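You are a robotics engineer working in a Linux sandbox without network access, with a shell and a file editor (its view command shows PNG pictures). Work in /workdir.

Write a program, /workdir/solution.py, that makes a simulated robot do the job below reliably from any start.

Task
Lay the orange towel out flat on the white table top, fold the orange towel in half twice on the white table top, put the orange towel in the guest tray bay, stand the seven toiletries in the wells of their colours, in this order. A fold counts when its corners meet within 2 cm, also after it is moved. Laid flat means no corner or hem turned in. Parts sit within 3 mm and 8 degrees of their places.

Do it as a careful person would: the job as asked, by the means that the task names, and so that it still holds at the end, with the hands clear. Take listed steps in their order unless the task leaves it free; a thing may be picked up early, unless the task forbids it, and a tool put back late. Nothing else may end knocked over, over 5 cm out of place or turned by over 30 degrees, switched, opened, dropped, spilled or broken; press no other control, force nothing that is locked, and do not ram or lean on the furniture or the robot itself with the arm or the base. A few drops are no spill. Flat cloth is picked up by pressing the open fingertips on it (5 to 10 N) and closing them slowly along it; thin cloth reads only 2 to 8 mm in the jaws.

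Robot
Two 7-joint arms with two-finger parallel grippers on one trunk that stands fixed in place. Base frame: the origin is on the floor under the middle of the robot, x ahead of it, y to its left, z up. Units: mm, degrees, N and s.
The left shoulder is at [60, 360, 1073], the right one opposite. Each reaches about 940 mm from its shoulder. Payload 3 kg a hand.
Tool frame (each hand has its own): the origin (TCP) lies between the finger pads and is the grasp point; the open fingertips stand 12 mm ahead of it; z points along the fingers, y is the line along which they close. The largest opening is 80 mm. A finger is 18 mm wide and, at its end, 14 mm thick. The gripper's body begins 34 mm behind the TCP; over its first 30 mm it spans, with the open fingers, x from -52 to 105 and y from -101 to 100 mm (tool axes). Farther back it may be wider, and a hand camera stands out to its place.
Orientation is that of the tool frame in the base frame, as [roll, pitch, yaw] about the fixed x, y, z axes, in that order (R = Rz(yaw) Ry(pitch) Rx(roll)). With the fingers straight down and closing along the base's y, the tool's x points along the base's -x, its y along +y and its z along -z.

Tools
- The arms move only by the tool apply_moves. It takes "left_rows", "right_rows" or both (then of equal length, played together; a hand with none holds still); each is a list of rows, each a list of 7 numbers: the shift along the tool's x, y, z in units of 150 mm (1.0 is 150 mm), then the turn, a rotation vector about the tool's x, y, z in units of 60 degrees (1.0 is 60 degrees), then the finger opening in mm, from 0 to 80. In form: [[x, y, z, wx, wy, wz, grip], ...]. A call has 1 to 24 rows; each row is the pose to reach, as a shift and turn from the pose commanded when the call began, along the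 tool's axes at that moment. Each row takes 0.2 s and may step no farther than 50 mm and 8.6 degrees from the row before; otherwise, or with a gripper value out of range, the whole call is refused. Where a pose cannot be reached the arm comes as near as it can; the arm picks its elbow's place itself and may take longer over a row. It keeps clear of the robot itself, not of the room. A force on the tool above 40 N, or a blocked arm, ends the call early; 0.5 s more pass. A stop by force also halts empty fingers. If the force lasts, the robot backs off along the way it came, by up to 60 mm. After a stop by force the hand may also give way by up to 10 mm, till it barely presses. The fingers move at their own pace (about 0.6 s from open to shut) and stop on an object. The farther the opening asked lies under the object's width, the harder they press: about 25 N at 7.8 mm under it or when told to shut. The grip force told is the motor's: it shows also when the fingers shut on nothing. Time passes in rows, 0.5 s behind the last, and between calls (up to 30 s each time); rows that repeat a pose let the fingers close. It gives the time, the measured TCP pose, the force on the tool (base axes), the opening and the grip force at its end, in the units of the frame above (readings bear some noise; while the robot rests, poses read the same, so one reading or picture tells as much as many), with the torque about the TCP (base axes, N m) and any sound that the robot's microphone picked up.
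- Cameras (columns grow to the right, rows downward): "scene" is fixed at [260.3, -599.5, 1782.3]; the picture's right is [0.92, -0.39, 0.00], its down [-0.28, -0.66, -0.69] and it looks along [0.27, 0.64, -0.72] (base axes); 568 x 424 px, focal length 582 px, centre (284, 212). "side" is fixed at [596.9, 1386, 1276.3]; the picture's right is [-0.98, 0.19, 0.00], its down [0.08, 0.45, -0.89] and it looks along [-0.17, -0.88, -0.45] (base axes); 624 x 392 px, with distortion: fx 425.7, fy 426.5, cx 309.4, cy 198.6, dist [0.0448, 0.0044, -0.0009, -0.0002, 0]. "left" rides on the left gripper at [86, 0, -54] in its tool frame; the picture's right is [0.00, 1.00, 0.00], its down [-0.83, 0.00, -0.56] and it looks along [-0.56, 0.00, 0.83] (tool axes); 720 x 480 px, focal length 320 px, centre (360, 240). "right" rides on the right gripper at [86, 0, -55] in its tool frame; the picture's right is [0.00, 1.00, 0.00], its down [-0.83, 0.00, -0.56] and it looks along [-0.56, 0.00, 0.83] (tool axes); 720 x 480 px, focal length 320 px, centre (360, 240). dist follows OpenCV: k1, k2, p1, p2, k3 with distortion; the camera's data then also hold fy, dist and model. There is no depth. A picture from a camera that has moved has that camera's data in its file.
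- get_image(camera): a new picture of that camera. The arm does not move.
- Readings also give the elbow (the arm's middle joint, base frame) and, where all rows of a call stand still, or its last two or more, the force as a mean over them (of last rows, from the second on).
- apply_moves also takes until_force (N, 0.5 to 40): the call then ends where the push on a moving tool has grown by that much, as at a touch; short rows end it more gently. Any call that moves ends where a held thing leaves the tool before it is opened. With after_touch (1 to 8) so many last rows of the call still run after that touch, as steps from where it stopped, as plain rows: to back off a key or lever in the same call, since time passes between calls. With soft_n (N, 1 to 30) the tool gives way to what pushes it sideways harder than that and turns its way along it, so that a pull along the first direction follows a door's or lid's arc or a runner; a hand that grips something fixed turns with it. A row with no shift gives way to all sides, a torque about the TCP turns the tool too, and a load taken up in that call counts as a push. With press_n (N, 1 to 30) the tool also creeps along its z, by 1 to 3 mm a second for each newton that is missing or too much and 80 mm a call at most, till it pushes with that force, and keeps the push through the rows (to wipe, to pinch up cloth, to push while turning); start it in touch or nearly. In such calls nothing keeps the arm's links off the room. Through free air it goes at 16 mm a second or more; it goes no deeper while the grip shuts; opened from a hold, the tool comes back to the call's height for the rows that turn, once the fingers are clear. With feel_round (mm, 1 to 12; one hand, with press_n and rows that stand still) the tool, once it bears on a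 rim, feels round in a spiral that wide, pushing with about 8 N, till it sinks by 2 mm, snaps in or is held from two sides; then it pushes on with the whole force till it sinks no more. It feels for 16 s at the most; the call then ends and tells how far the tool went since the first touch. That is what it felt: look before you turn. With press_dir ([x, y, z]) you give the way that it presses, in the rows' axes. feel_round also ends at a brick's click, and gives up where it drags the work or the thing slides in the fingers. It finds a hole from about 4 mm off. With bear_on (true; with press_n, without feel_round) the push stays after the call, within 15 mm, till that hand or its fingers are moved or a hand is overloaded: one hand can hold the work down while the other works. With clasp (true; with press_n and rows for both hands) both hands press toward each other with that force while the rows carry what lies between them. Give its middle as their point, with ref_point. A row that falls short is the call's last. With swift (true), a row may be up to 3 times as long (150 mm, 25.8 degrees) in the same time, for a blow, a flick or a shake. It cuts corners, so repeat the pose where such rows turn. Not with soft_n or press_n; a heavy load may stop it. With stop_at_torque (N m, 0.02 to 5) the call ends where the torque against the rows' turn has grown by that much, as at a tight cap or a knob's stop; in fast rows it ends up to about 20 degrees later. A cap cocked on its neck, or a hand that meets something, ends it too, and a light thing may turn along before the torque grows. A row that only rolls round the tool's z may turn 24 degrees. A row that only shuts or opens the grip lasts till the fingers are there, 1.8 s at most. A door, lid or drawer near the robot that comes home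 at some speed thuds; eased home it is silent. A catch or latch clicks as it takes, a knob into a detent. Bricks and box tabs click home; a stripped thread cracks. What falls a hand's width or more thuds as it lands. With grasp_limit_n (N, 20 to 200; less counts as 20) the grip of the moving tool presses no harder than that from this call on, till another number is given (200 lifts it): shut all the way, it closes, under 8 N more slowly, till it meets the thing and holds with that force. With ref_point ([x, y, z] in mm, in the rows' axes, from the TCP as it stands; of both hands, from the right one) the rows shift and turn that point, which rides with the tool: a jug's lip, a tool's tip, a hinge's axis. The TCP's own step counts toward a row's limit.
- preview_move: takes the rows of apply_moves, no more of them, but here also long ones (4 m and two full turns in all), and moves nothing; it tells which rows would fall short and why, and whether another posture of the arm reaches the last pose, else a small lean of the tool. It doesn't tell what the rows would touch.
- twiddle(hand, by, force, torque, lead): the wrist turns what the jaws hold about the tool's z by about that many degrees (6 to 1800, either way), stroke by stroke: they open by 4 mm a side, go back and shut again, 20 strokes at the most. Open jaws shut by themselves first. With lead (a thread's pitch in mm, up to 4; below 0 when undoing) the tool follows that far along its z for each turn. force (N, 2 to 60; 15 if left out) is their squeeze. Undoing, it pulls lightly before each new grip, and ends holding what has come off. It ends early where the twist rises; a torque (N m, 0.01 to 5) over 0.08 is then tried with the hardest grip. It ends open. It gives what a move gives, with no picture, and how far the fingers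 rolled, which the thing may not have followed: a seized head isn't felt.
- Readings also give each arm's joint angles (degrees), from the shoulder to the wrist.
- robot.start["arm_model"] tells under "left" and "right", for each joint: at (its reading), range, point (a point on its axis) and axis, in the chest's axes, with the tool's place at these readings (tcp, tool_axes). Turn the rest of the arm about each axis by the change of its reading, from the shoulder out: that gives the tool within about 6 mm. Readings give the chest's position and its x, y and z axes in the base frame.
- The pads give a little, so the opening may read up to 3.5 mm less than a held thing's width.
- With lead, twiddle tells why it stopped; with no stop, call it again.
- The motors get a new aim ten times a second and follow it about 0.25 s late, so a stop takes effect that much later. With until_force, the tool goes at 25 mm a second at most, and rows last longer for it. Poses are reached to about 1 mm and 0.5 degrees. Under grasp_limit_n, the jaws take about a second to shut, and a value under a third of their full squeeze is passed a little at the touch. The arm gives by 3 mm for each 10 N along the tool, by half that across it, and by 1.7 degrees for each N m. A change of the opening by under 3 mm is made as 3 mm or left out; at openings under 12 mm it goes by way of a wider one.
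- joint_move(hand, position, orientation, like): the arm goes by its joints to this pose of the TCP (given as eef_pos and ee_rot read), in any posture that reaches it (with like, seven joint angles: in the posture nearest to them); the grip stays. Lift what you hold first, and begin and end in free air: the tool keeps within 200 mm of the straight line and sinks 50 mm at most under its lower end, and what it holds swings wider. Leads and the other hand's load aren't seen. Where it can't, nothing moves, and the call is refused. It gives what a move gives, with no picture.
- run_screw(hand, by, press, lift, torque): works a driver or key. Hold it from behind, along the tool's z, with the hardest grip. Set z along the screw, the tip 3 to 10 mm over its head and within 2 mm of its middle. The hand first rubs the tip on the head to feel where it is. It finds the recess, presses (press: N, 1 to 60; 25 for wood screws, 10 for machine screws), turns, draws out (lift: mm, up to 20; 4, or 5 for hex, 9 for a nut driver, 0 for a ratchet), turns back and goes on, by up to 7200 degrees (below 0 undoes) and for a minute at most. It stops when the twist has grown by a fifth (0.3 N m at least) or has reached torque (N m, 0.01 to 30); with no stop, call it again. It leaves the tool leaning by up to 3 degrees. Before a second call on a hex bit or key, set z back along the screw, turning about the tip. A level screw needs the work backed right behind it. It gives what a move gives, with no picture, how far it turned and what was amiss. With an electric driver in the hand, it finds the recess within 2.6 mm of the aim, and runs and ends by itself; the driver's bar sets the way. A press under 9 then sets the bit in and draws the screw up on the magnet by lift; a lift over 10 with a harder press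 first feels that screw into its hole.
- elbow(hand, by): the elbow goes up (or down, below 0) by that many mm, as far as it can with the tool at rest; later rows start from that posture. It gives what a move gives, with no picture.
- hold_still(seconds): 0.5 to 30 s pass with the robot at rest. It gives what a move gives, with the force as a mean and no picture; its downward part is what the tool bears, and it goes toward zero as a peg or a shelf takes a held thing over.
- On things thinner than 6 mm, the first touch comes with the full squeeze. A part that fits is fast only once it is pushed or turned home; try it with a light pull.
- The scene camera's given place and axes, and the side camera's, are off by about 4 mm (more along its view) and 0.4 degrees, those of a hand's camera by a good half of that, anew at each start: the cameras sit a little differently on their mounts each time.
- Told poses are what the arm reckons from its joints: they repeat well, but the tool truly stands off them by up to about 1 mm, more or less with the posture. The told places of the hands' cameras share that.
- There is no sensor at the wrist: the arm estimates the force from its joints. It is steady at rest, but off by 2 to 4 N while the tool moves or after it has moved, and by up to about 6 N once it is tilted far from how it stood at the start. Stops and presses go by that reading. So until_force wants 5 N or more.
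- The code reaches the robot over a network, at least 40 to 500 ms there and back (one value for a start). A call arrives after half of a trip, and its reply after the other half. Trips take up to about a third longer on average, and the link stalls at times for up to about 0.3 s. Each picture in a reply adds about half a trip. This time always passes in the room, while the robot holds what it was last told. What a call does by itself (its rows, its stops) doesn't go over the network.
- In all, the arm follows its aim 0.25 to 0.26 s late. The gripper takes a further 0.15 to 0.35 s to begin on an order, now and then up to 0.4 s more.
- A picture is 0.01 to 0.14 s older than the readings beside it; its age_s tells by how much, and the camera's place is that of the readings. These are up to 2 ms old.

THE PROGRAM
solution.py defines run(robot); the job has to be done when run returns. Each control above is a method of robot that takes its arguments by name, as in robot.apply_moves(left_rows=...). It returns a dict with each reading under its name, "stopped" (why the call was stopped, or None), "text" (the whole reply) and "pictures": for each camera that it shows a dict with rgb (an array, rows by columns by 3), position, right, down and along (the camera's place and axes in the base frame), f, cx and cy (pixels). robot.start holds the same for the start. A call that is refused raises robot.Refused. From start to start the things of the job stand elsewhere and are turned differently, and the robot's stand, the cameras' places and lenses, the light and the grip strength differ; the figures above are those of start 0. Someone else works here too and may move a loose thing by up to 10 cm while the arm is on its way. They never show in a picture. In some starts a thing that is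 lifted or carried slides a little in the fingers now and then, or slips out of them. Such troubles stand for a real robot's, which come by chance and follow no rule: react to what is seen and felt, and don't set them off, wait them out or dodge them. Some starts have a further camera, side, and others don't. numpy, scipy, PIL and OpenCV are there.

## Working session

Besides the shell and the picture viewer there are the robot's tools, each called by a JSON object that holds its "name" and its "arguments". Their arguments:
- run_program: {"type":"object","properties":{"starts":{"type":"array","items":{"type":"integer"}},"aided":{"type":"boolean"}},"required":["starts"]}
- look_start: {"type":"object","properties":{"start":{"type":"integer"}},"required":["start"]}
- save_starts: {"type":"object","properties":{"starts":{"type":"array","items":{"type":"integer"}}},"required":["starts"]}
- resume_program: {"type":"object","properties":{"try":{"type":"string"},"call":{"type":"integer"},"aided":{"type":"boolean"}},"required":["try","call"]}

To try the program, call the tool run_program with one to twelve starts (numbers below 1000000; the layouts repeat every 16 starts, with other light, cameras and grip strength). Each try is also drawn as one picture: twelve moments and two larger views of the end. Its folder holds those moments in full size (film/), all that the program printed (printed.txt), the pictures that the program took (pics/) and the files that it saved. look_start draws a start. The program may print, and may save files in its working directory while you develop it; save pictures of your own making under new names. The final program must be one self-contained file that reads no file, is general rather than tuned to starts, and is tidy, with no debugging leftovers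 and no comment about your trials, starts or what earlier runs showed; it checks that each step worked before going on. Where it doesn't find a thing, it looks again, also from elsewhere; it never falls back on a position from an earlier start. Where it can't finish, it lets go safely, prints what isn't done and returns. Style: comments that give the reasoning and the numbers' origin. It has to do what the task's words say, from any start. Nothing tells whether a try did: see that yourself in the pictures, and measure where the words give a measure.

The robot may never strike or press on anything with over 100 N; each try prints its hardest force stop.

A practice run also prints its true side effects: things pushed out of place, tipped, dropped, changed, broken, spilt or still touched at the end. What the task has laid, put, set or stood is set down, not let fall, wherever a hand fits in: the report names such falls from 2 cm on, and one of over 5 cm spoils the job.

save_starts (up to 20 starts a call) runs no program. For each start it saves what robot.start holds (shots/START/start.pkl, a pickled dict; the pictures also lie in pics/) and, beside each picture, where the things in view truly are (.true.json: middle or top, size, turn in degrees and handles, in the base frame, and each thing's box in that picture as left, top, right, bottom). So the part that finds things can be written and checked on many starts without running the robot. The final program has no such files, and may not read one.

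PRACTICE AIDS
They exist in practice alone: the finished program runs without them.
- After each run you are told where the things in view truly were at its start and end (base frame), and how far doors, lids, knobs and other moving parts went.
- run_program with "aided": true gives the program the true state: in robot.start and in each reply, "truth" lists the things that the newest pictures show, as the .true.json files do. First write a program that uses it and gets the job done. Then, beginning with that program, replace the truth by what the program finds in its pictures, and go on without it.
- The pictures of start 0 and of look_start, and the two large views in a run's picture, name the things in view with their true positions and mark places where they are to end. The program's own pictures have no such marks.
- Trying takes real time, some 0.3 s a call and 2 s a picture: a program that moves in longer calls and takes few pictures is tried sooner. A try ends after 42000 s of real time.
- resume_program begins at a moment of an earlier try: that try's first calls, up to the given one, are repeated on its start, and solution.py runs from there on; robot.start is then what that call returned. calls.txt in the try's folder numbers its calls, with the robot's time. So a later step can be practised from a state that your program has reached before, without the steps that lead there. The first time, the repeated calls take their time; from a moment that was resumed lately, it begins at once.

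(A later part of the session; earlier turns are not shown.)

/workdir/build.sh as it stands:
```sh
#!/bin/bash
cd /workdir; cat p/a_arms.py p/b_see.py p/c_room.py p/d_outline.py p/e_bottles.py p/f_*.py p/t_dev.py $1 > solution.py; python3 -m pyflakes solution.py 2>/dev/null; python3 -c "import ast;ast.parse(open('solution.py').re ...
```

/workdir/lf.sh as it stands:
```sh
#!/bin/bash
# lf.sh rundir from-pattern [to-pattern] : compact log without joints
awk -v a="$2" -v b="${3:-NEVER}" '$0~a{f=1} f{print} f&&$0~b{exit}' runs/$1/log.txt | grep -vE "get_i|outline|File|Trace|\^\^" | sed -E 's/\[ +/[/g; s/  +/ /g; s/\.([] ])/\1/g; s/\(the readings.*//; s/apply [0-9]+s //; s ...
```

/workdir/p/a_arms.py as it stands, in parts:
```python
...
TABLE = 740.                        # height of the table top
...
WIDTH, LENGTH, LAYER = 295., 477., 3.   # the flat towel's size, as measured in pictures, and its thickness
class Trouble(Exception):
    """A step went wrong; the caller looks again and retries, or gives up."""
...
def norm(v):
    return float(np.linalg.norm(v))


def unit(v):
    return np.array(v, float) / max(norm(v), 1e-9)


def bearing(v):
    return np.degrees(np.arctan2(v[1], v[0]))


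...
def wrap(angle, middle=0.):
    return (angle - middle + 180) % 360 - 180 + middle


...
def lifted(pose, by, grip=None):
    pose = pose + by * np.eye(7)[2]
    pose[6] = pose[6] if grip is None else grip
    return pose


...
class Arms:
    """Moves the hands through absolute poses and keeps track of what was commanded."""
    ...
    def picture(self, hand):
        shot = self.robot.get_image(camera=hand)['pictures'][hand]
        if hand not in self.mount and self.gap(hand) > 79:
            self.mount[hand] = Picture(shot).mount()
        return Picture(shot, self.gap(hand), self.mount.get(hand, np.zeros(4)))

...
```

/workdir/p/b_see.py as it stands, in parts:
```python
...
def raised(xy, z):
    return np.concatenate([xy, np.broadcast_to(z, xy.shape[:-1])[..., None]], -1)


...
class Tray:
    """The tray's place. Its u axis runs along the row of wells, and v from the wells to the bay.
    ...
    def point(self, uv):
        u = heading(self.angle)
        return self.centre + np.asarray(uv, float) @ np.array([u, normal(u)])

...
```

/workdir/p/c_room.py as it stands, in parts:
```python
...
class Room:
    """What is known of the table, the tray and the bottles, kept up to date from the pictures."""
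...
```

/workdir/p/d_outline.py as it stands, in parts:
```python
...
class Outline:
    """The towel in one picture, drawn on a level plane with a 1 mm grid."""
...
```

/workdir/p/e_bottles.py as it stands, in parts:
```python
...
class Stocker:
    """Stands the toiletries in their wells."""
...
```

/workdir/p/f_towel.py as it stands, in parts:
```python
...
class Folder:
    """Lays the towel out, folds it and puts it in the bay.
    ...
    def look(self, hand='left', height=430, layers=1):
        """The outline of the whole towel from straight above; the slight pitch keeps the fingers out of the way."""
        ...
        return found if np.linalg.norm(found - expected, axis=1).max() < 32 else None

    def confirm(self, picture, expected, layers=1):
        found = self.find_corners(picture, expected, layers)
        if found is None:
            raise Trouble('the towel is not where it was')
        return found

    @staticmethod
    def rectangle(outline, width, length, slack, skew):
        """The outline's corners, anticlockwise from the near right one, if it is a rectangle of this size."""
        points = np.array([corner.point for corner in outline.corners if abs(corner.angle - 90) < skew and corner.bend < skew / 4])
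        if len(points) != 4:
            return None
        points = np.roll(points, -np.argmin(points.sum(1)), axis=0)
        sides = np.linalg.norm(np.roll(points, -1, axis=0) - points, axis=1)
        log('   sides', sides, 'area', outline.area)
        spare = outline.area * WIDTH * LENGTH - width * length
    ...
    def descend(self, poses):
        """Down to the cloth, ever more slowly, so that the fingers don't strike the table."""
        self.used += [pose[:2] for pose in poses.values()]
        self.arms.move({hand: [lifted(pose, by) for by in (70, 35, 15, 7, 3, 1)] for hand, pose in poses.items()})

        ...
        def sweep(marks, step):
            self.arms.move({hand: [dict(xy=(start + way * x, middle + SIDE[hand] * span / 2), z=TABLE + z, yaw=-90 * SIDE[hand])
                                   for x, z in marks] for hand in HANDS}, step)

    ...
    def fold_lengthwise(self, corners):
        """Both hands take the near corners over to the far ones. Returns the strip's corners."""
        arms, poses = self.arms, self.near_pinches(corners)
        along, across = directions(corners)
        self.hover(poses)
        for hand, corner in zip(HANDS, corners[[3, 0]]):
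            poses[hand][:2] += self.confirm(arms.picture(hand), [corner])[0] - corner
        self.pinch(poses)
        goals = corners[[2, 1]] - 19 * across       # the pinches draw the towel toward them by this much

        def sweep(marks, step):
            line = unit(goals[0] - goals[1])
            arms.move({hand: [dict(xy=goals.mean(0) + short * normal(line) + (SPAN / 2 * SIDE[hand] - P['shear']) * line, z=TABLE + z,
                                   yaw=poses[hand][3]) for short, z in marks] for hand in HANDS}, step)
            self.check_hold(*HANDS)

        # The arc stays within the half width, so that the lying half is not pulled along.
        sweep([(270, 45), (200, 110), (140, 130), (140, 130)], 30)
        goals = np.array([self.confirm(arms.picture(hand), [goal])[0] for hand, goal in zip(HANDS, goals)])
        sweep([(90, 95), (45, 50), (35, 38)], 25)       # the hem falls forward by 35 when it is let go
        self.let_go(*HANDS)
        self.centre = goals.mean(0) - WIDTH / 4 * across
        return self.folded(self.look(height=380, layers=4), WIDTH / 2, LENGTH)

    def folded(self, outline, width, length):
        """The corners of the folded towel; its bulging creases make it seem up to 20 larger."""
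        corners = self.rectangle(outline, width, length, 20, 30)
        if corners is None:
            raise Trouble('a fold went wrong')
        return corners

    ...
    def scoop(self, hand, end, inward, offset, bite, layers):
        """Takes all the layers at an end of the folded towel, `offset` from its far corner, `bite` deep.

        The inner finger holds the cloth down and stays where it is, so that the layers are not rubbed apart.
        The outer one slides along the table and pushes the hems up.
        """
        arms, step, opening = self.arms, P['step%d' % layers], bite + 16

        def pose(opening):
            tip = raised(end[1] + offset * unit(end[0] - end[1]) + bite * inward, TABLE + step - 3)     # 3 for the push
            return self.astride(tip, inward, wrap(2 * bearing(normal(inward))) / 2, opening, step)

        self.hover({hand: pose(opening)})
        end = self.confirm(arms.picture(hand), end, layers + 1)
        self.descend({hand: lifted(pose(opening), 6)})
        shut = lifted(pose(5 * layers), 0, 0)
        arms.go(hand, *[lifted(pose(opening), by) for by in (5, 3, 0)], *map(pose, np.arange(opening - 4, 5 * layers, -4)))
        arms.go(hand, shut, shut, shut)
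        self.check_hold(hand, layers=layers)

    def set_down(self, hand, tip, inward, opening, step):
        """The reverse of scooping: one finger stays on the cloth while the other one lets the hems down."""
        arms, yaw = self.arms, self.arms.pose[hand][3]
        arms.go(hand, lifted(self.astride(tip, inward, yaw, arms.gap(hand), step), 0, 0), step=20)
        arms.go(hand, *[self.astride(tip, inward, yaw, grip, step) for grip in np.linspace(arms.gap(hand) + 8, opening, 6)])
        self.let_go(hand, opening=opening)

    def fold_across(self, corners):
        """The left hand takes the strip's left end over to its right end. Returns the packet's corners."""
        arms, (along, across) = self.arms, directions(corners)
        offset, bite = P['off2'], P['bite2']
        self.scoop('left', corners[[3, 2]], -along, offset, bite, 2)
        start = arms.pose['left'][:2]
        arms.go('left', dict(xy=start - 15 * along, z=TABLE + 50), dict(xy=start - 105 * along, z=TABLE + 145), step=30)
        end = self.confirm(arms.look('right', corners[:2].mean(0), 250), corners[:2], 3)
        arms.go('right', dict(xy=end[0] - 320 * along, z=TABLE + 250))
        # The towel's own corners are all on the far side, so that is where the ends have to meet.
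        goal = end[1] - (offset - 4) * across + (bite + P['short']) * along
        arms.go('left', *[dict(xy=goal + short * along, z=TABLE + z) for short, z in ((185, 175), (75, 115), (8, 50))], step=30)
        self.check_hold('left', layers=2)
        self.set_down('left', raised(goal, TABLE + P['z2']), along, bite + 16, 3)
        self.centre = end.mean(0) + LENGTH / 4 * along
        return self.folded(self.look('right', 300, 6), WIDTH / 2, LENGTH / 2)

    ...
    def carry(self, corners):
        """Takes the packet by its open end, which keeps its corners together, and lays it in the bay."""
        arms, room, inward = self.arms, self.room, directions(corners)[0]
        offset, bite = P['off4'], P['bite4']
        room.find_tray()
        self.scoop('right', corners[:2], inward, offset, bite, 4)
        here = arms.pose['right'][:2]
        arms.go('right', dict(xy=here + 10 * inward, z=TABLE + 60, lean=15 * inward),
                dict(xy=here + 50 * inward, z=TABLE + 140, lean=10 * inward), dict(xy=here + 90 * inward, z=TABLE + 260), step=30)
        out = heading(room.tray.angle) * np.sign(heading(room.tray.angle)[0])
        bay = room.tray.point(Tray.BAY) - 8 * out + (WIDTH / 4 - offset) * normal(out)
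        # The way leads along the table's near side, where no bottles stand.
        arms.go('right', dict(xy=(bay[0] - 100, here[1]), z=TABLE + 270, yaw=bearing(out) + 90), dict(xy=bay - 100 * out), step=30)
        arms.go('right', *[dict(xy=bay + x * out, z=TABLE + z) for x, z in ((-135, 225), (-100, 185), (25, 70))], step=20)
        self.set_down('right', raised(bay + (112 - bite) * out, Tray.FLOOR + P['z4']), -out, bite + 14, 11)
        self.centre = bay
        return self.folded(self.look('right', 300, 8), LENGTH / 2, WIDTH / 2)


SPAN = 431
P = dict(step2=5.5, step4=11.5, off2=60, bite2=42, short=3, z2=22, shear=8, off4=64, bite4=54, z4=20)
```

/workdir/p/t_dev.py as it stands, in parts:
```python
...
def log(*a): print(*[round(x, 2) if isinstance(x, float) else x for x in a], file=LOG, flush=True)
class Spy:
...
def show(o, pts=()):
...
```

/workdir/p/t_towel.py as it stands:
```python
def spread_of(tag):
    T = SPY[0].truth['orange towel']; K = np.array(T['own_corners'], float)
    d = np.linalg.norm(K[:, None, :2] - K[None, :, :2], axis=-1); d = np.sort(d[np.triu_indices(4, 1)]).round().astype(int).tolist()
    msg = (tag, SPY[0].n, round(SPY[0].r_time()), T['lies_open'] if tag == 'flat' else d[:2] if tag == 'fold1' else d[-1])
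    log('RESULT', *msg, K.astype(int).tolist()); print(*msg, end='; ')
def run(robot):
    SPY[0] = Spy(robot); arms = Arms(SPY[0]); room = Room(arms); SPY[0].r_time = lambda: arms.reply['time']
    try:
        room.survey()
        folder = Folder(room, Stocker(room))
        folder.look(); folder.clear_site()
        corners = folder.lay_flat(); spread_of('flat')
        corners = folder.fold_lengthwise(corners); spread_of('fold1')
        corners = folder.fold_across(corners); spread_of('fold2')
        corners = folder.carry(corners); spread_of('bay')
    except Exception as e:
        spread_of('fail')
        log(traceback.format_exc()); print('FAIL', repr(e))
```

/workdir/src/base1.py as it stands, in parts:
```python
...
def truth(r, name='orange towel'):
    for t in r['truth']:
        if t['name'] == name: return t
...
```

```bash
cd /workdir; python3 st.py 039; cat > lc.sh <<'E'
#!/bin/bash
# lc.sh rundir from : one line per call with the true corners
./lf.sh $1 "$2" "${3:-NEVER}" 160 | grep -vE "corner|^ \[[0-9 -]|sides" | sed -E 's/\] [0-9.]+ [0-9.]+$//; s/, / /g; s/TRUTH //; s/row [0-9]+.*left the tool/LEFT/' | uniq | awk '/^\[/{if(l)print l; l=$0; t=0; next} /^ +\[\[/{if(!t)l=l" "$0; t=1; next} {if(l)print l; l=""; print} END{print l}' | grep -E "\[\[|TROUBLE" | sed -E 's/  +/ /g' | cut -c1-175
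E
chmod +x lc.sh; for s in 54 61 50 57; do echo == $s; ./lc.sh 039_start$s "RESULT fold2"; done
```

```text
039/50 flat@64 f1@84 R(-5 -7) L(+5 -11) | fold2@100 (-3 +6)(-13 +22)(-14 +16) =26 | bay@116 (+149 +141)(+136 +167)(+141 +166) =218 
039/54 flat@62 f1@78 R(-5 -7) L(-6 -16) | fold2@94 (-4 +6)(-3 -5)(+4 -4) =13 | bay@111 (+14 +30)(+12 +28)(+14 +36) =39 
039/55 flat@71 f1@87 R(-2 -11) L(+2 -10) | fold2@104 (-1 +8)(-4 +6)(-5 -2) =11 | bay@119 (+19 +11)(+13 +22)(+15 +14) =26 1
039/57 flat@61 f1@77 R(-5 -6) L(+5 -10) | fold2@96 (-4 +5)(-9 +14)(-11 +9) =17 | bay@111 (+79 -3)(+71 +18)(+71 +22) =79 
039/58 flat@65 f1@81 R(-5 -9) L(+4 -8) | fold2@98 (-5 +7)(-10 +13)(-12 +1) =16 | bay@114 (+6 +28)(-5 +40)(-6 +38) =40 
039/61 flat@98 f1@114 R(+0 -8) L(+6 -10) | fold2@134 (+0 +6)(-3 +14)(-5 +9) =14 | bay@149 (+3 +31)(+0 +53)(-2 +57) =57 
039/62 flat@83 f1@102 R(-3 -6) L(-3 -9) | fold2@118 (-2 +4)(+4 +0)(+9 -8) =16 | fail@122 (-2 +4)(+4 +0)(+9 -8) =16  the towel is not where it was
039/63 flat@134 f1@151 R(-8 -3) L(-6 -12) | fail@167 (-7 +3)(-3 -8)(+5 -10) =18 2 a fold went wrong
== 54
RESULT fold2 94 247 13 [[674 8 743] [670 2 751] [671 13 758] [678 12 765]]
[99] R [620.1 29.1 763.2] [172 -0 -179] F [0.6 -1.1 1.7] gap 69.9 [[674 8 743] [670 2 751] [670 13 758] [677 12 765]
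[100] R [621.2 51.8 762.3] [167 0 -180] F [-0.4 -1.8 3.2] gap 21.3 LEFT [[666 29 757] [658 23 766] [665 34 792] [670 40 803]
[101] R [620.7 52.1 760.6] [167 0 -180] F [0.9 -3.1 8.6] gap 21.3 [[666 29 756] [657 22 763] [664 33 790] [670 39 801]
[102] R [621.1 54.6 763.3] [166 0 -179] F [1.2 0.9 10 ] gap 12.2 [[666 34 759] [655 28 766] [664 33 789] [669 42 804]
[103] R [618.7 144 998.2] [180 -0 -179] F [-0.7 -1.5 -1.2] gap 11.1 [[664 126 1003] [654 124 1014] [666 149 1030] [671 163 1036]
[104] R [433.3 -280.1 1009 ] [180 -0 -90] F [-0.7 0.2 -1 ] gap 10.5 [[454 -240 1016] [453 -247 1028] [432 -235 1040] [421 -227 1046]
[105] R [433.3 -307.5 1009.1] [-180 0 -90] F [-0.2 1.2 -1.6] gap 10.5 [[454 -267 1016] [453 -274 1028] [432 -262 1041] [420 -255 1047]
[106] R [557.9 -308 809.4] [180 -0 -90] F [-0.5 -0.9 0 ] gap 10.5 [[588 -270 801] [578 -272 826] [558 -262 841] [549 -256 848]
[107] R [599.1 -307.7 777.2] [168 0 -89] F [-1.7 0.3 1.3] gap 10.7 [[614 -273 749] [624 -273 787] [622 -263 799] [609 -257 817]
[108] R [626.6 -307.1 772.7] [172 0 -90] F [-1.1 -1.3 0.2] gap 68.1 [[614 -273 748] [644 -259 763] [641 -262 769] [649 -262 776]
[109] R [626.8 -307.3 857.3] [172 0 -90] F [1.1 -0.7 -0.8] gap 68.0 [[614 -273 748] [644 -259 760] [642 -261 767] [650 -259 772]
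RESULT bay 111 287 39 [[614 -273 748] [644 -259 760] [642 -261 767] [650 -259 772]]
== 61
RESULT fold2 134 354 14 [[623 2 743] [623 -4 749] [620 -12 754] [618 -7 764]]
[139] R [565.3 11.7 763.5] [172 0 177] F [0 -1.1 1.6] gap 70.1 [[624 2 743] [624 -4 749] [620 -12 754] [618 -7 764]
[140] R [567.1 33.6 760.7] [167 1 177] F [1.7 -3.5 5.9] gap 21.4 [[605 3 743] [608 -3 754] [606 -6 769] [614 16 795]
[141] R [567.3 35.6 763 ] [166 1 177] F [0.7 -0.2 9.5] gap 10.8 [[604 2 748] [605 -1 754] [603 2 779] [615 31 803]
[142] R [570.2 124.3 1000.4] [180 0 177] F [0.5 -1.5 -2.9] gap 9.6 [[604 78 982] [611 88 994] [613 102 1019] [620 146 1032]
[143] R [334.4 -307.7 1008.2] [179 -0 -90] F [0.6 -0.5 -0.8] gap 9.6 [[378 -270 994] [362 -261 1006] [349 -257 1020] [306 -264 1038]
[144] R [460.6 -307.6 808.5] [-180 0 -90] F [-0.8 -0.8 -0.4] gap 9.3 [[477 -257 762] [482 -259 800] [473 -256 824] [432 -264 839]
[145] R [499.9 -307.3 776.9] [168 0 -90] F [-2.7 -1.6 2.3] gap 9.3 [[479 -253 749] [514 -257 758] [521 -260 789] [487 -262 814]
[146] R [528.7 -307 772.5] [172 0 -90] F [-0.8 -0.3 -0.4] gap 67.9 [[477 -252 749] [508 -249 749] [530 -252 749] [534 -254 754]
[147] R [528.4 -307.8 857.1] [173 0 -90] F [1.2 -1.3 -0.7] gap 67.6 [[477 -252 749] [508 -249 749] [530 -252 749] [534 -254 753]
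RESULT bay 149 390 57 [[477 -252 749] [508 -249 749] [530 -252 749] [534 -254 753]]
== 50
RESULT fold2 100 244 26 [[568 105 750] [571 111 743] [557 95 762] [558 89 752]]
[105] R [498.5 113.4 763.5] [172 -0 175] F [-1.4 -1.1 2 ] gap 69.0 [[569 105 750] [571 111 743] [557 95 762] [558 89 752]
[106] R [501.5 136 760.9] [167 0 176] F [-0.2 -3.2 5.9] gap 21.7 [[563 103 747] [571 109 743] [550 100 781] [545 92 758]
[107] R [501.7 138.3 762.9] [166 0 176] F [-1.2 0.8 8.2] gap 12.2 [[560 106 752] [571 109 744] [548 102 781] [541 98 760]
[108] R [507.4 226.4 1000 ] [180 0 175] F [0 -0.8 -1.4] gap 10.7 [[569 196 989] [417 182 816] [564 201 1018] [552 188 1002]
[109] R [333.4 -180.1 1009.6] [180 -0 -90] F [-0.5 0.2 -0.5] gap 10.0 [[355 -117 1001] [377 -291 827] [345 -122 1036] [362 -129 1013]
[110] R [333.5 -209.1 1010.2] [-180 -0 -90] F [-1.7 1.1 -0.7] gap 10.0 [[354 -145 1001] [390 -311 826] [345 -151 1036] [362 -157 1014]
[111] R [458.6 -208.4 810.2] [180 -0 -90] F [-1.2 -1 0.5] gap 10.0 [[477 -144 796] [366 -293 749] [477 -153 833] [488 -157 813]
[112] R [498.3 -208.7 777.4] [167 0 -90] F [-3.6 -1.4 2.5] gap 10.1 [[515 -146 759] [376 -291 752] [527 -158 791] [531 -161 772]
[113] R [526.8 -208.3 774.2] [172 -0 -90] F [-1.8 -1.4 2 ] gap 67.9 [[517 -143 749] [376 -292 751] [543 -152 755] [543 -156 749]
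[114] R [526.6 -208.7 857.9] [172 -0 -90] F [-0.8 -0.8 -0.7] gap 67.9 [[517 -143 749] [376 -292 751] [542 -151 755] [543 -156 749]
RESULT bay 116 281 218 [[517 -143 749] [376 -292 751] [542 -151 755] [543 -156 749]]
== 57
RESULT fold2 96 238 17 [[615 39 749] [619 44 743] [608 35 764] [610 30 754]]
[102] R [551.7 74.1 760.7] [166 0 177] F [-0.8 -4.1 7.4] gap 21.5 [[602 35 756] [603 40 745] [600 43 787] [591 33 768]
[103] R [551.9 75.8 762.9] [167 0 177] F [-2 -2.5 10.7] gap 10.7 [[602 41 759] [600 42 747] [601 47 786] [593 40 761]
[104] R [554.3 165.7 999.8] [180 0 177] F [-0.6 -0.5 -0.6] gap 9.2 [[609 135 997] [568 113 981] [613 165 1035] [597 132 999]
[105] R [379.8 -256.3 1009.4] [-180 0 -90] F [-1.3 0.4 -0.4] gap 8.9 [[411 -203 1012] [432 -220 995] [372 -201 1045] [410 -217 1027]
[106] R [505.6 -256.3 810.1] [180 0 -90] F [-1.9 -0.5 -0.3] gap 8.9 [[543 -213 807] [557 -243 770] [496 -202 846] [535 -215 824]
[107] R [544.4 -255.4 777.8] [167 0 -90] F [-4.3 -0.5 5.9] gap 9.2 [[565 -200 762] [563 -275 749] [555 -201 811] [578 -218 782]
[108] R [573.4 -255.9 774.1] [172 0 -90] F [-2.1 -1.2 1.2] gap 68.8 [[561 -194 752] [565 -273 752] [587 -202 759] [582 -203 750]
[109] R [574.5 -255.1 858.3] [172 0 -90] F [-0.1 0 -0.8] gap 68.5 [[562 -195 753] [565 -274 752] [587 -203 756] [583 -203 749]
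RESULT bay 111 275 79 [[562 -195 753] [565 -274 752] [587 -203 756] [583 -203 749]]
```

```bash
cd /workdir; grep -n "^class Tray" -A32 p/b_see.py | cut -c1-170; for s in 50 54 55 57 58 61 62 63; do echo == $s; ./lc.sh 039_start$s "RESULT fold1" "RESULT fold2" | grep -E "gap (1[0-9]|[6-9])\.|RESULT fold1" | sed -n '1,2p;$p' | cut -c1-170;  ./lf.sh 039_start$s "RESULT fold1" "RESULT fold2" >/dev/null; awk '/RESULT fold1/{f=1} f&&/outline/{print; exit}' runs/039_start$s/log.txt | cut -c40-200; done
```

```text
156:class Tray:
157-    """The tray's place. Its u axis runs along the row of wells, and v from the wells to the bay.
158-
159-    Sizes as measured on the tray: 330 x 290 outside, 26 high, floors 6 thick; the bay is 314 x 210;
160-    the wells share the bay's length evenly, and each has a 30 x 17 colour patch beside it.
161-    """
162-    HALF = np.array([165., 145.])
163-    RIM, FLOOR = TABLE + 26, TABLE + 6
164-    BAY, BAY_HALF = np.array([0., 32.]), np.array([157., 105.])
165-    ROW = (np.arange(7) - 3) * 314 / 7
166-    WELL, PATCH, PATCH_HALF = -118.6, -86.5, np.array([15., 8.5])
167-
168-    def __init__(self, centre, angle, order=None):
169-        self.centre, self.angle, self.order = np.array(centre, float), angle, order
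170-
171-    def point(self, uv):
172-        u = heading(self.angle)
173-        return self.centre + np.asarray(uv, float) @ np.array([u, normal(u)])
174-
175-    def local(self, xy):
176-        u = heading(self.angle)
177-        return (np.asarray(xy, float) - self.centre) @ np.array([u, normal(u)]).T
178-
179-    def outline(self):
180-        return self.point(box_corners(zip(-self.HALF, self.HALF)))
181-
182-    def well(self, name):
183-        return self.point([self.ROW[self.order.index(name)], self.WELL])
184-
185-    def seat(self, name):
186-        return raised(self.well(name), self.FLOOR)
187-
188-    def patch(self, index, scale=1.):
== 50
RESULT fold1 84 206 [9 12] [[566 107 757] [571 114 743] [564 587 743] [569 576 756]]
[88] L [516.3 545.4 757.3] [-173 0 -180] F [1.1 2.4 8 ] gap 14.6 [[566 109 758] [571 115 743] [559 552 754] [562 560 771]
[95] L [511.3 146.8 776.1] [177 0 -180] F [-0.9 -0.2 4.2] gap 8.7 [[567 106 754] [571 111 743] [553 158 773] [559 150 787]
e [([575.0, 577.0], 106, 6.8), ([423.0, 582.0], 93, 1.1)]
== 54
RESULT fold1 78 211 [9 17] [[675 10 743] [670 3 755] [662 468 751] [668 484 748]]
[82] L [610 448.1 756.8] [-174 0 -180] F [-0.8 2.3 4.7] gap 13.7 [[675 11 743] [670 5 756] [658 463 774] [655 482 743]
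[89] L [616.3 45.1 772.7] [176 0 -180] F [1 1.4 0.6] gap 6.9 [[675 10 743] [670 3 754] [669 37 788] [663 77 766]
 [([668.0, 482.0], 85, 1.3), ([521.0, 478.0], 89, 1.2)]
== 55
RESULT fold1 87 230 [10 11] [[636 103 756] [638 114 743] [634 586 743] [636 576 756]]
[91] L [583.8 548.5 758.8] [-174 0 -180] F [-2.6 2.3 2.8] gap 12.8 LEFT [[636 106 756] [638 114 743] [622 578 754] [633 553 779]
[99] L [583.6 146.9 773.2] [177 0 -180] F [-0.7 1.9 -0.8] gap 6.1 [[637 102 753] [638 110 743] [628 167 766] [634 135 790]
e [([642.0, 577.0], 104, 6.0), ([490.0, 583.0], 94, 0.8)]
== 57
RESULT fold1 77 197 [8 11] [[614 43 758] [619 49 744] [611 520 743] [616 510 756]]
[84] L [563.8 478.8 757.1] [-174 0 180] F [0.7 3.4 7.5] gap 13.7 [[613 45 758] [619 50 744] [597 504 749] [607 503 758]
[91] L [560.9 83.8 775.1] [177 0 180] F [-0.3 3.9 2.4] gap 8.5 [[614 42 755] [619 47 744] [595 111 769] [605 105 779]
e [([470.0, 298.0], 125, 0.2), ([623.0, 510.0], 104, 6.5), ([471.0, 515.0], 91, 0.8)]
== 58
RESULT fold1 81 199 [9 10] [[687 3 755] [692 12 743] [693 485 743] [697 477 755]]
[85] L [643.3 446.2 760.2] [-174 0 179] F [-1.3 -2.2 5.6] gap 11.8 LEFT [[687 7 756] [693 13 743] [678 474 754] [688 470 766]
[93] L [633.2 46.1 771.8] [176 0 179] F [-0.1 -0.6 2.6] gap 8.1 [[688 4 753] [693 10 743] [675 65 766] [681 64 781]
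e [([702.0, 478.0], 99, 4.8), ([549.0, 481.0], 91, 1.3)]
== 61
RESULT fold1 114 311 [8 12] [[623 11 743] [623 3 749] [629 474 756] [623 484 743]]
[121] L [574.4 441.2 758 ] [-173 0 179] F [-0.7 0.1 2.1] gap 15.2 LEFT [[623 12 743] [623 7 749] [621 465 775] [611 468 743]
[129] L [567.8 49 774.3] [176 -0 179] F [-3.7 0.4 3.2] gap 7.8 [[623 7 743] [623 1 749] [622 60 788] [598 79 765]
e [([633.0, 472.0], 98, 6.0), ([482.0, 481.0], 89, 0.8)]
== 62
RESULT fold1 102 269 [7 9] [[598 49 757] [601 55 743] [598 530 743] [595 521 751]]
[106] L [536.9 495.6 756.6] [-174 0 -179] F [-0.6 2.8 6.6] gap 13.3 [[598 52 757] [602 56 743] [589 528 747] [592 503 777]
[113] L [546.7 91.4 773.6] [176 0 -179] F [-1.7 0.2 1.7] gap 7.2 [[598 48 755] [601 52 743] [602 117 771] [601 72 789]
e [([595.0, 530.0], 86, 2.5), ([450.0, 525.0], 88, 0.8)]
== 63
RESULT fold1 151 398 [9 13] [[588 119 757] [596 122 743] [611 596 743] [605 584 751]]
[155] L [548.8 563.6 757.1] [-174 0 178] F [-0.4 3 9.1] gap 13.7 [[587 119 757] [596 122 743] [599 595 750] [597 558 780]
[162] L [538.3 162.2 772.7] [176 0 178] F [1.5 0.3 3.6] gap 7.3 [[588 117 754] [595 120 743] [593 185 774] [591 147 784]
 [([455.0, 378.0], 126, 0.2), ([609.0, 595.0], 92, 1.2), ([464.0, 597.0], 88, 1.0)]
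```

```bash
cd /workdir; python3 - <<'E'
s=open('p/f_towel.py').read()
s=s.replace('''    @staticmethod
    def rectangle''','''    def find_end(self, picture, end, inward, layers):
        """The two corners of an end of the folded towel, from a close picture.

        The layers seldom end exactly together, so lines are fitted to the outermost of them.
        """
        outline = Outline(picture, self.room, TABLE + LAYER * layers)
        frame = np.array([unit(end[1] - end[0]), inward])
        u, v = np.linalg.solve(frame.T, (outline.contour - end.mean(0)).T)
        hem = (np.abs(u) < 50) & (np.abs(v) < 35)
        if hem.sum() > 90:
            line = np.polyfit(u[hem], v[hem], 1)
            sides = u[np.abs(v - line[1] - 24) < 16]
            if abs(np.ptp(sides) - WIDTH / 2) < 25:
                found = end.mean(0) + [[u, np.polyval(line, u)] for u in (sides.min(), sides.max())] @ frame
                show(outline, found); log('   end', found.tolist(), (found - end).round().tolist())
                return found
        raise Trouble('the towel is not where it was')

    @staticmethod
    def rectangle''')
s=s.replace("end = self.confirm(arms.picture(hand), end, layers + 1)","end = self.find_end(arms.picture(hand), end, inward, layers + 1)")
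s=s.replace("end = self.confirm(arms.look('right', corners[:2].mean(0), 250), corners[:2], 3)","end = self.find_end(arms.look('right', corners[:2].mean(0), 250), corners[:2], along, 3)")
s=s.replace("TABLE + step - 3)     # 3 for the push","TABLE + step - P['push%d' % layers])")
s=s.replace("self.descend({hand: lifted(pose(opening), 6)})","self.descend({hand: lifted(pose(opening), P['push%d' % layers] + 3)})")
s=s.replace("[lifted(pose(opening), by) for by in (5, 3, 0)]","[lifted(pose(opening), by) for by in np.linspace(P['push%d' % layers] + 2, 0, 4)]")
s=s.replace("P = dict(","P = dict(push2=3, push4=3, ")
open('p/f_towel.py','w').write(s)
t=open('p/t_towel.py').read()
t=t[:t.index('def run')]+'''
STATES = {354: (565, -60), 238: (615, -10), 247: (665, -60), 244: (565, 40), 237: (715, -60)}
def setup(robot):
    SPY[0] = Spy(robot); arms = Arms(SPY[0]); room = Room(arms); SPY[0].r_time = lambda: arms.reply['time']
    tx, ty = STATES[min(STATES, key=lambda t: abs(t + .7 - arms.reply['time']))]
    room.near, room.far, room.right, room.left = tx - 328., tx + 328., ty - 598., ty + 598.
    room.tray = Tray((tx - 125, ty - 290), 0); room.find_tray = lambda: None; arms.free_x = room.far - 230
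    folder = Folder(room, Stocker(room)); folder.centre = np.mean(SPY[0].truth['orange towel']['own_corners'], 0)[:2] + [-74, 119]
    return arms, room, folder
def run(robot):
    arms, room, folder = setup(robot)
    P.update(step4=14.5, push4=8)
    try:
        corners = folder.folded(folder.look('right', 300, 6), WIDTH / 2, LENGTH / 2); spread_of('fold2')
        corners = folder.carry(corners); spread_of('bay')
    except Exception as e:
        spread_of('fail'); log(traceback.format_exc()); print('FAIL', repr(e))
'''
open('p/t_carry.py','w').write(t)
E
grep -h "^survey\|tray \[" runs/026_start41/log.txt | head -2 | cut -c1-200; for a in "61 134" "57 96" "54 94"; do set -- $a; sed -n "$2p" runs/039_start$1/calls.txt; done; ./build.sh p/t_carry.py
```

```text
edges 285.21 938.38 -609.2 592.18 tray [ 488.2 -300. ] 0.07 bare [-619.2  410.8] [[-239.2  110.8]
134 354.0 s get_image
96 238.4 s get_image
94 247.5 s get_image
```

{"name": "resume_program", "arguments": {"try": "039_start57", "call": 96, "aided": true}}

```text
start 57: the program ran to its end; ended at 248 s after 7 calls; force stops 1, the hardest at 52 N; side effects: gt towel is still touched; picture: runs/040_start57/film.png
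truly, at the start (base frame, mm): orange towel middle [511.0, 182.0, 760.0], its own corners [[444.0, 150.0, 743.0], [528.0, 68.0, 743.0], [594.0, 318.0, 744.0], [397.0, 205.0, 769.0]], 28% lying open; white table top top [615.0, -10.0, 740.0], turned -90.0 degrees; guest tray bay top [490.0, -268.0, 746.0], turned -90.0 degrees; green shampoo miniature middle [718.0, -147.0, 782.0], turned 12.0 degrees; yellow conditioner miniature middle [623.0, -101.0, 782.0], turned 28.0 degrees; blue shower gel miniature middle [706.0, -87.0, 777.0], turned 73.0 degrees; pink body lotion miniature middle [783.0, -281.0, 777.0], turned -7.0 degrees; purple bath foam miniature middle [753.0, -488.0, 785.0], turned 145.0 degrees; white hand wash miniature middle [695.0, -252.0, 779.0], turned -70.0 degrees; red face cream pot middle [791.0, -223.0, 765.0], turned 129.0 degrees; bamboo guest tray middle [490.0, -300.0, 753.0], turned -90.0 degrees; hand towel middle [882.0, -56.0, 965.0], its own corners [[887.0, -196.0, 828.0], [894.0, 85.0, 835.0], [874.0, 77.0, 853.0], [874.0, -194.0, 859.0]], 8% lying open
truly, at the end (base frame, mm): orange towel middle [547.0, 145.0, 752.0], its own corners [[616.0, 32.0, 750.0], [620.0, 37.0, 743.0], [610.0, 28.0, 764.0], [610.0, 24.0, 756.0]], 27% lying open; white table top top [615.0, -10.0, 740.0], turned -90.0 degrees; guest tray bay top [490.0, -268.0, 746.0], turned -90.0 degrees; green shampoo miniature middle [718.0, -147.0, 782.0], turned 12.0 degrees; yellow conditioner miniature middle [623.0, -101.0, 782.0], turned 28.0 degrees; blue shower gel miniature middle [706.0, -87.0, 777.0], turned 73.0 degrees; pink body lotion miniature middle [783.0, -281.0, 777.0], turned -7.0 degrees; purple bath foam miniature middle [753.0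, -488.0, 785.0], turned 145.0 degrees; white hand wash miniature middle [695.0, -252.0, 779.0], turned -70.0 degrees; red face cream pot middle [791.0, -223.0, 765.0], turned 129.0 degrees; folded pyjama top middle [537.0, 743.0, 771.0], turned -89.0 degrees; folded pyjama top middle [540.0, 748.0, 750.0], turned -91.0 degrees; bamboo guest tray middle [490.0, -300.0, 753.0], turned -90.0 degrees; hand towel middle [882.0, -56.0, 965.0], its own corners [[887.0, -196.0, 828.0], [894.0, 85.0, 835.0], [874.0, 77.0, 853.0], [874.0, -194.0, 859.0]], 8% lying open
fold2 3 241 17; fail 7 248 17; FAIL Trouble('the arm was stopped: stopped in row 9 (right hand): the force on the tool passed its limit at 52 N (the readings are from after the stop); the commanded pose is now the measured one')
```

{"name": "resume_program", "arguments": {"try": "039_start54", "call": 94, "aided": true}}

```text
start 54: the program ran to its end; ended at 284 s after 17 calls; force stops 0; side effects: none; picture: runs/041_start54/film.png
truly, at the start (base frame, mm): orange towel middle [567.0, 154.0, 758.0], its own corners [[503.0, 118.0, 743.0], [579.0, 35.0, 743.0], [664.0, 288.0, 744.0], [428.0, 244.0, 744.0]], 32% lying open; white table top top [665.0, -60.0, 740.0], turned -90.0 degrees; guest tray bay top [540.0, -318.0, 746.0], turned -90.0 degrees; green shampoo miniature middle [929.0, -421.0, 782.0], turned -34.0 degrees; yellow conditioner miniature middle [826.0, -351.0, 782.0], turned 142.0 degrees; blue shower gel miniature middle [820.0, -219.0, 777.0], turned -80.0 degrees; pink body lotion miniature middle [745.0, -366.0, 777.0], turned 168.0 degrees; purple bath foam miniature middle [738.0, -484.0, 785.0], turned -38.0 degrees; white hand wash miniature middle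 [706.0, -134.0, 779.0], turned -15.0 degrees; red face cream pot middle [831.0, -423.0, 765.0], turned 140.0 degrees; bamboo guest tray middle [540.0, -350.0, 753.0], turned -90.0 degrees; hand towel middle [932.0, -106.0, 965.0], its own corners [[937.0, -246.0, 828.0], [944.0, 34.0, 835.0], [924.0, 26.0, 853.0], [924.0, -244.0, 859.0]], 8% lying open
truly, at the end (base frame, mm): orange towel middle [521.0, -324.0, 761.0], its own corners [[619.0, -259.0, 749.0], [629.0, -260.0, 749.0], [629.0, -257.0, 767.0], [640.0, -261.0, 774.0]], 25% lying open; white table top top [665.0, -60.0, 740.0], turned -90.0 degrees; guest tray bay top [540.0, -318.0, 746.0], turned -90.0 degrees; green shampoo miniature middle [929.0, -421.0, 782.0], turned -34.0 degrees; yellow conditioner miniature middle [826.0, -351.0, 782.0], turned 142.0 degrees; blue shower gel miniature middle [820.0, -219.0, 777.0], turned -80.0 degrees; pink body lotion miniature middle [745.0, -366.0, 777.0], turned 168.0 degrees; purple bath foam miniature middle [738.0, -484.0, 785.0], turned -38.0 degrees; white hand wash miniature middle [706.0, -134.0, 779.0], turned -15.0 degrees; red face cream pot middle [831.0, -423.0, 765.0], turned 140.0 degrees; bamboo guest tray middle [540.0, -350.0, 753.0], turned -90.0 degrees; folded pyjama top middle [587.0, 693.0, 771.0], turned -89.0 degrees; folded pyjama top middle [590.0, 697.0, 750.0], turned -91.0 degrees; hand towel middle [932.0, -106.0, 965.0], its own corners [[937.0, -246.0, 828.0], [944.0, 34.0, 835.0], [924.0, 26.0, 853.0], [924.0, -244.0, 859.0]], 8% lying open
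fold2 3 250 13; fail 17 284 21; FAIL Trouble('a fold went wrong')
```

```bash
cd /workdir; for r in 040_start57 041_start54; do ./lc.sh $r "RESULT fold2"; grep "   end" runs/$r/log.txt | cut -c1-200; done; grep -E "outline|sides" runs/041_start54/log.txt | tail -2 | cut -c1-220
```

```text
RESULT fold2 3 241 17 [[615 39 749] [619 44 743] [608 35 764] [610 30 754]]
 end [[463.70899424835045 37.37589897596816] [611.3469664562506 27.86961724907055]] [[2.0 -1.0] [4.0 -3.0]]
[7] R [550.4 53.1 761 ] [170 0 176] F [-1.6 -0.5 3 ] gap 48.5 row 9 (right hand): the force on the tool passed its limit at 52 N [[616 32 750] [620 37 743] [610 28 764] [610 2
RESULT fail 7 248 17 [[616 32 750] [620 37 743] [610 28 764] [610 23 756]]
   end [[463.70899424835045, 37.37589897596816], [611.3469664562506, 27.86961724907055]] [[2.0, -1.0], [4.0, -3.0]]
RESULT fold2 3 250 13 [[674 8 743] [670 2 751] [671 13 758] [678 12 765]]
 end [[527.1624450739637 3.488378377904106] [686.0644753568836 0.9114907826067693]] [[0.0 -0.0] [6.0 -11.0]]
[6] R [621.7 19.8 764.1] [170 0 -178] F [0.3 -0.9 1 ] gap 70.2 [[674 8 743] [670 2 751] [671 13 758] [677 12 765]
[7] R [624.2 41.5 760.7] [163 0 -178] F [0 -2.3 4.1] gap 21.8 LEFT [[667 13 747] [661 12 751] [669 32 786] [673 47 798]
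[8] R [623.9 41.6 759.2] [163 0 -179] F [2.2 -3.2 11.3] gap 21.8 [[666 13 745] [660 12 749] [668 30 784] [672 47 797]
[9] R [623.3 42.7 761.3] [163 0 -179] F [-0.7 -3.4 15.2] gap 12.3 [[666 18 749] [660 18 753] [665 42 792] [663 54 805]
[10] R [619.1 134 998.3] [180 -0 -179] F [0.1 -0.8 -1.9] gap 11.1 [[663 108 989] [657 109 994] [664 143 1024] [664 161 1030]
[11] R [431.6 -307.9 1009.3] [180 -0 -90] F [1 -0.3 -1.9] gap 10.9 [[460 -268 994] [457 -271 1003] [427 -260 1032] [409 -260 1039]
[12] R [556 -308.1 809.4] [180 0 -90] F [-0.4 -0.7 0 ] gap 10.9 [[587 -270 796] [582 -272 804] [553 -260 832] [537 -262 844]
[13] R [596.7 -308.4 776.3] [167 0 -90] F [-1.8 -0.7 1.1] gap 10.9 [[612 -262 751] [619 -270 765] [599 -261 801] [596 -263 816]
[14] R [624 -308.4 772.1] [172 0 -90] F [-0.9 -1.4 1.3] gap 67.6 [[619 -259 749] [630 -259 751] [629 -258 770] [639 -263 779]
[15] R [624.7 -308.2 857.3] [172 0 -90] F [0.5 -0.1 -0.9] gap 67.5 [[619 -259 749] [629 -260 749] [629 -257 767] [640 -261 774]
RESULT fail 17 284 21 [[619 -259 749] [629 -260 749] [629 -257 767] [640 -261 774]]
   end [[527.1624450739637, 3.488378377904106], [686.0644753568836, 0.9114907826067693]] [[0.0, -0.0], [6.0, -11.0]]
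   outline [ 519.9 -319.7] area 0.25 True [([406.0, -398.0], 84, 1.9), ([629.0, -404.0], 90, 1.1), ([645.0, -259.0], 92, 1.1), ([414.0, -230.0], 84, 1.6)]
   sides [223.7 145.9 233.3 168.9] area 0.25
```

```bash
cd /workdir; python3 - <<'E'
s=open('p/f_towel.py').read()
i=s.index("    def folded(self"); j=s.index("    @staticmethod\n    def astride")
s=s[:i]+'''    @staticmethod
    def folded(outline, width, length):
        """The corners of the box round the folded towel, anticlockwise from the near right one."""
        points = cv2.boxPoints(cv2.minAreaRect(outline.contour.astype(np.float32))).astype(float)
        points = points[np.argsort(wrap(bearing((points - points.mean(0)).T)))]
        sides = np.linalg.norm(points[1:3] - points[:2], axis=1)
        fill = outline.area * WIDTH * LENGTH / sides.prod()
        log('   sides', sides, 'fill', fill)
        if np.abs(sides - [width + 8, length + 4]).max() > 22 or fill < .85:
            raise Trouble('a fold went wrong')
        return points

'''+s[j:]
s=s.replace("""for x, z in ((-135, 225), (-100, 185), (25, 70))], step=20)
        self.set_down('right', raised(bay + (112 - bite) * out""","""for x, z in ((-140, 225), (-100, 185), (20, 85), (50, 45))], step=20)
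        self.set_down('right', raised(bay + (P['end4'] - bite) * out""")
s=s.replace("bay = room.tray.point(Tray.BAY) - 8 * out +","bay = room.tray.point(Tray.BAY) +")
s=s[:s.index("SPAN = ")]+'''SPAN = 422
P = dict(push2=3, push4=3.5, step2=5.5, step4=12.5, off2=55, bite2=42, short=12, z2=22, shear=4, off4=55, bite4=54, z4=22, end4=130)
'''
s=s.replace("sweep([(90, 95), (45, 50), (35, 38)], 25)       # the hem falls forward by 35","sweep([(90, 95), (44, 50), (34, 38)], 25)       # the hem falls forward by 34")
s=s.replace("goal = end[1] - (offset - 4) * across","goal = end[1] - (offset - 1) * across")
s=s.replace("log('   end', found.tolist(), (found - end).round().tolist())","log('   end', found.round().tolist(), (found - end).round().tolist())")
open('p/f_towel.py','w').write(s)
E
./build.sh p/t_towel.py; grep -n "def carry" -A22 p/f_towel.py | tail -12
```

```text
420-        out = heading(room.tray.angle) * np.sign(heading(room.tray.angle)[0])
421-        bay = room.tray.point(Tray.BAY) + (WIDTH / 4 - offset) * normal(out)
422-        # The way leads along the table's near side, where no bottles stand.
423-        arms.go('right', dict(xy=(bay[0] - 100, here[1]), z=TABLE + 270, yaw=bearing(out) + 90), dict(xy=bay - 100 * out), step=30)
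424-        arms.go('right', *[dict(xy=bay + x * out, z=TABLE + z) for x, z in ((-140, 225), (-100, 185), (20, 85), (50, 45))], step=20)
425-        self.set_down('right', raised(bay + (P['end4'] - bite) * out, Tray.FLOOR + P['z4']), -out, bite + 14, 11)
426-        self.centre = bay
427-        return self.folded(self.look('right', 300, 8), LENGTH / 2, WIDTH / 2)
428-
429-
430-SPAN = 422
431-P = dict(push2=3, push4=3.5, step2=5.5, step4=12.5, off2=55, bite2=42, short=12, z2=22, shear=4, off4=55, bite4=54, z4=22, end4=130)
```

```bash
cd /workdir; sed -i 's/short=12/short=3/; s/end4=130/end4=126/; s/-out, bite + 14, 11)/-out, bite + 8, 11)/; s/(offset - 1) \* across/offset * across/' p/f_towel.py; ./build.sh p/t_towel.py; python3 -c "import ast;ast.parse(open('solution.py').read())"
```

```text
(no output)
```

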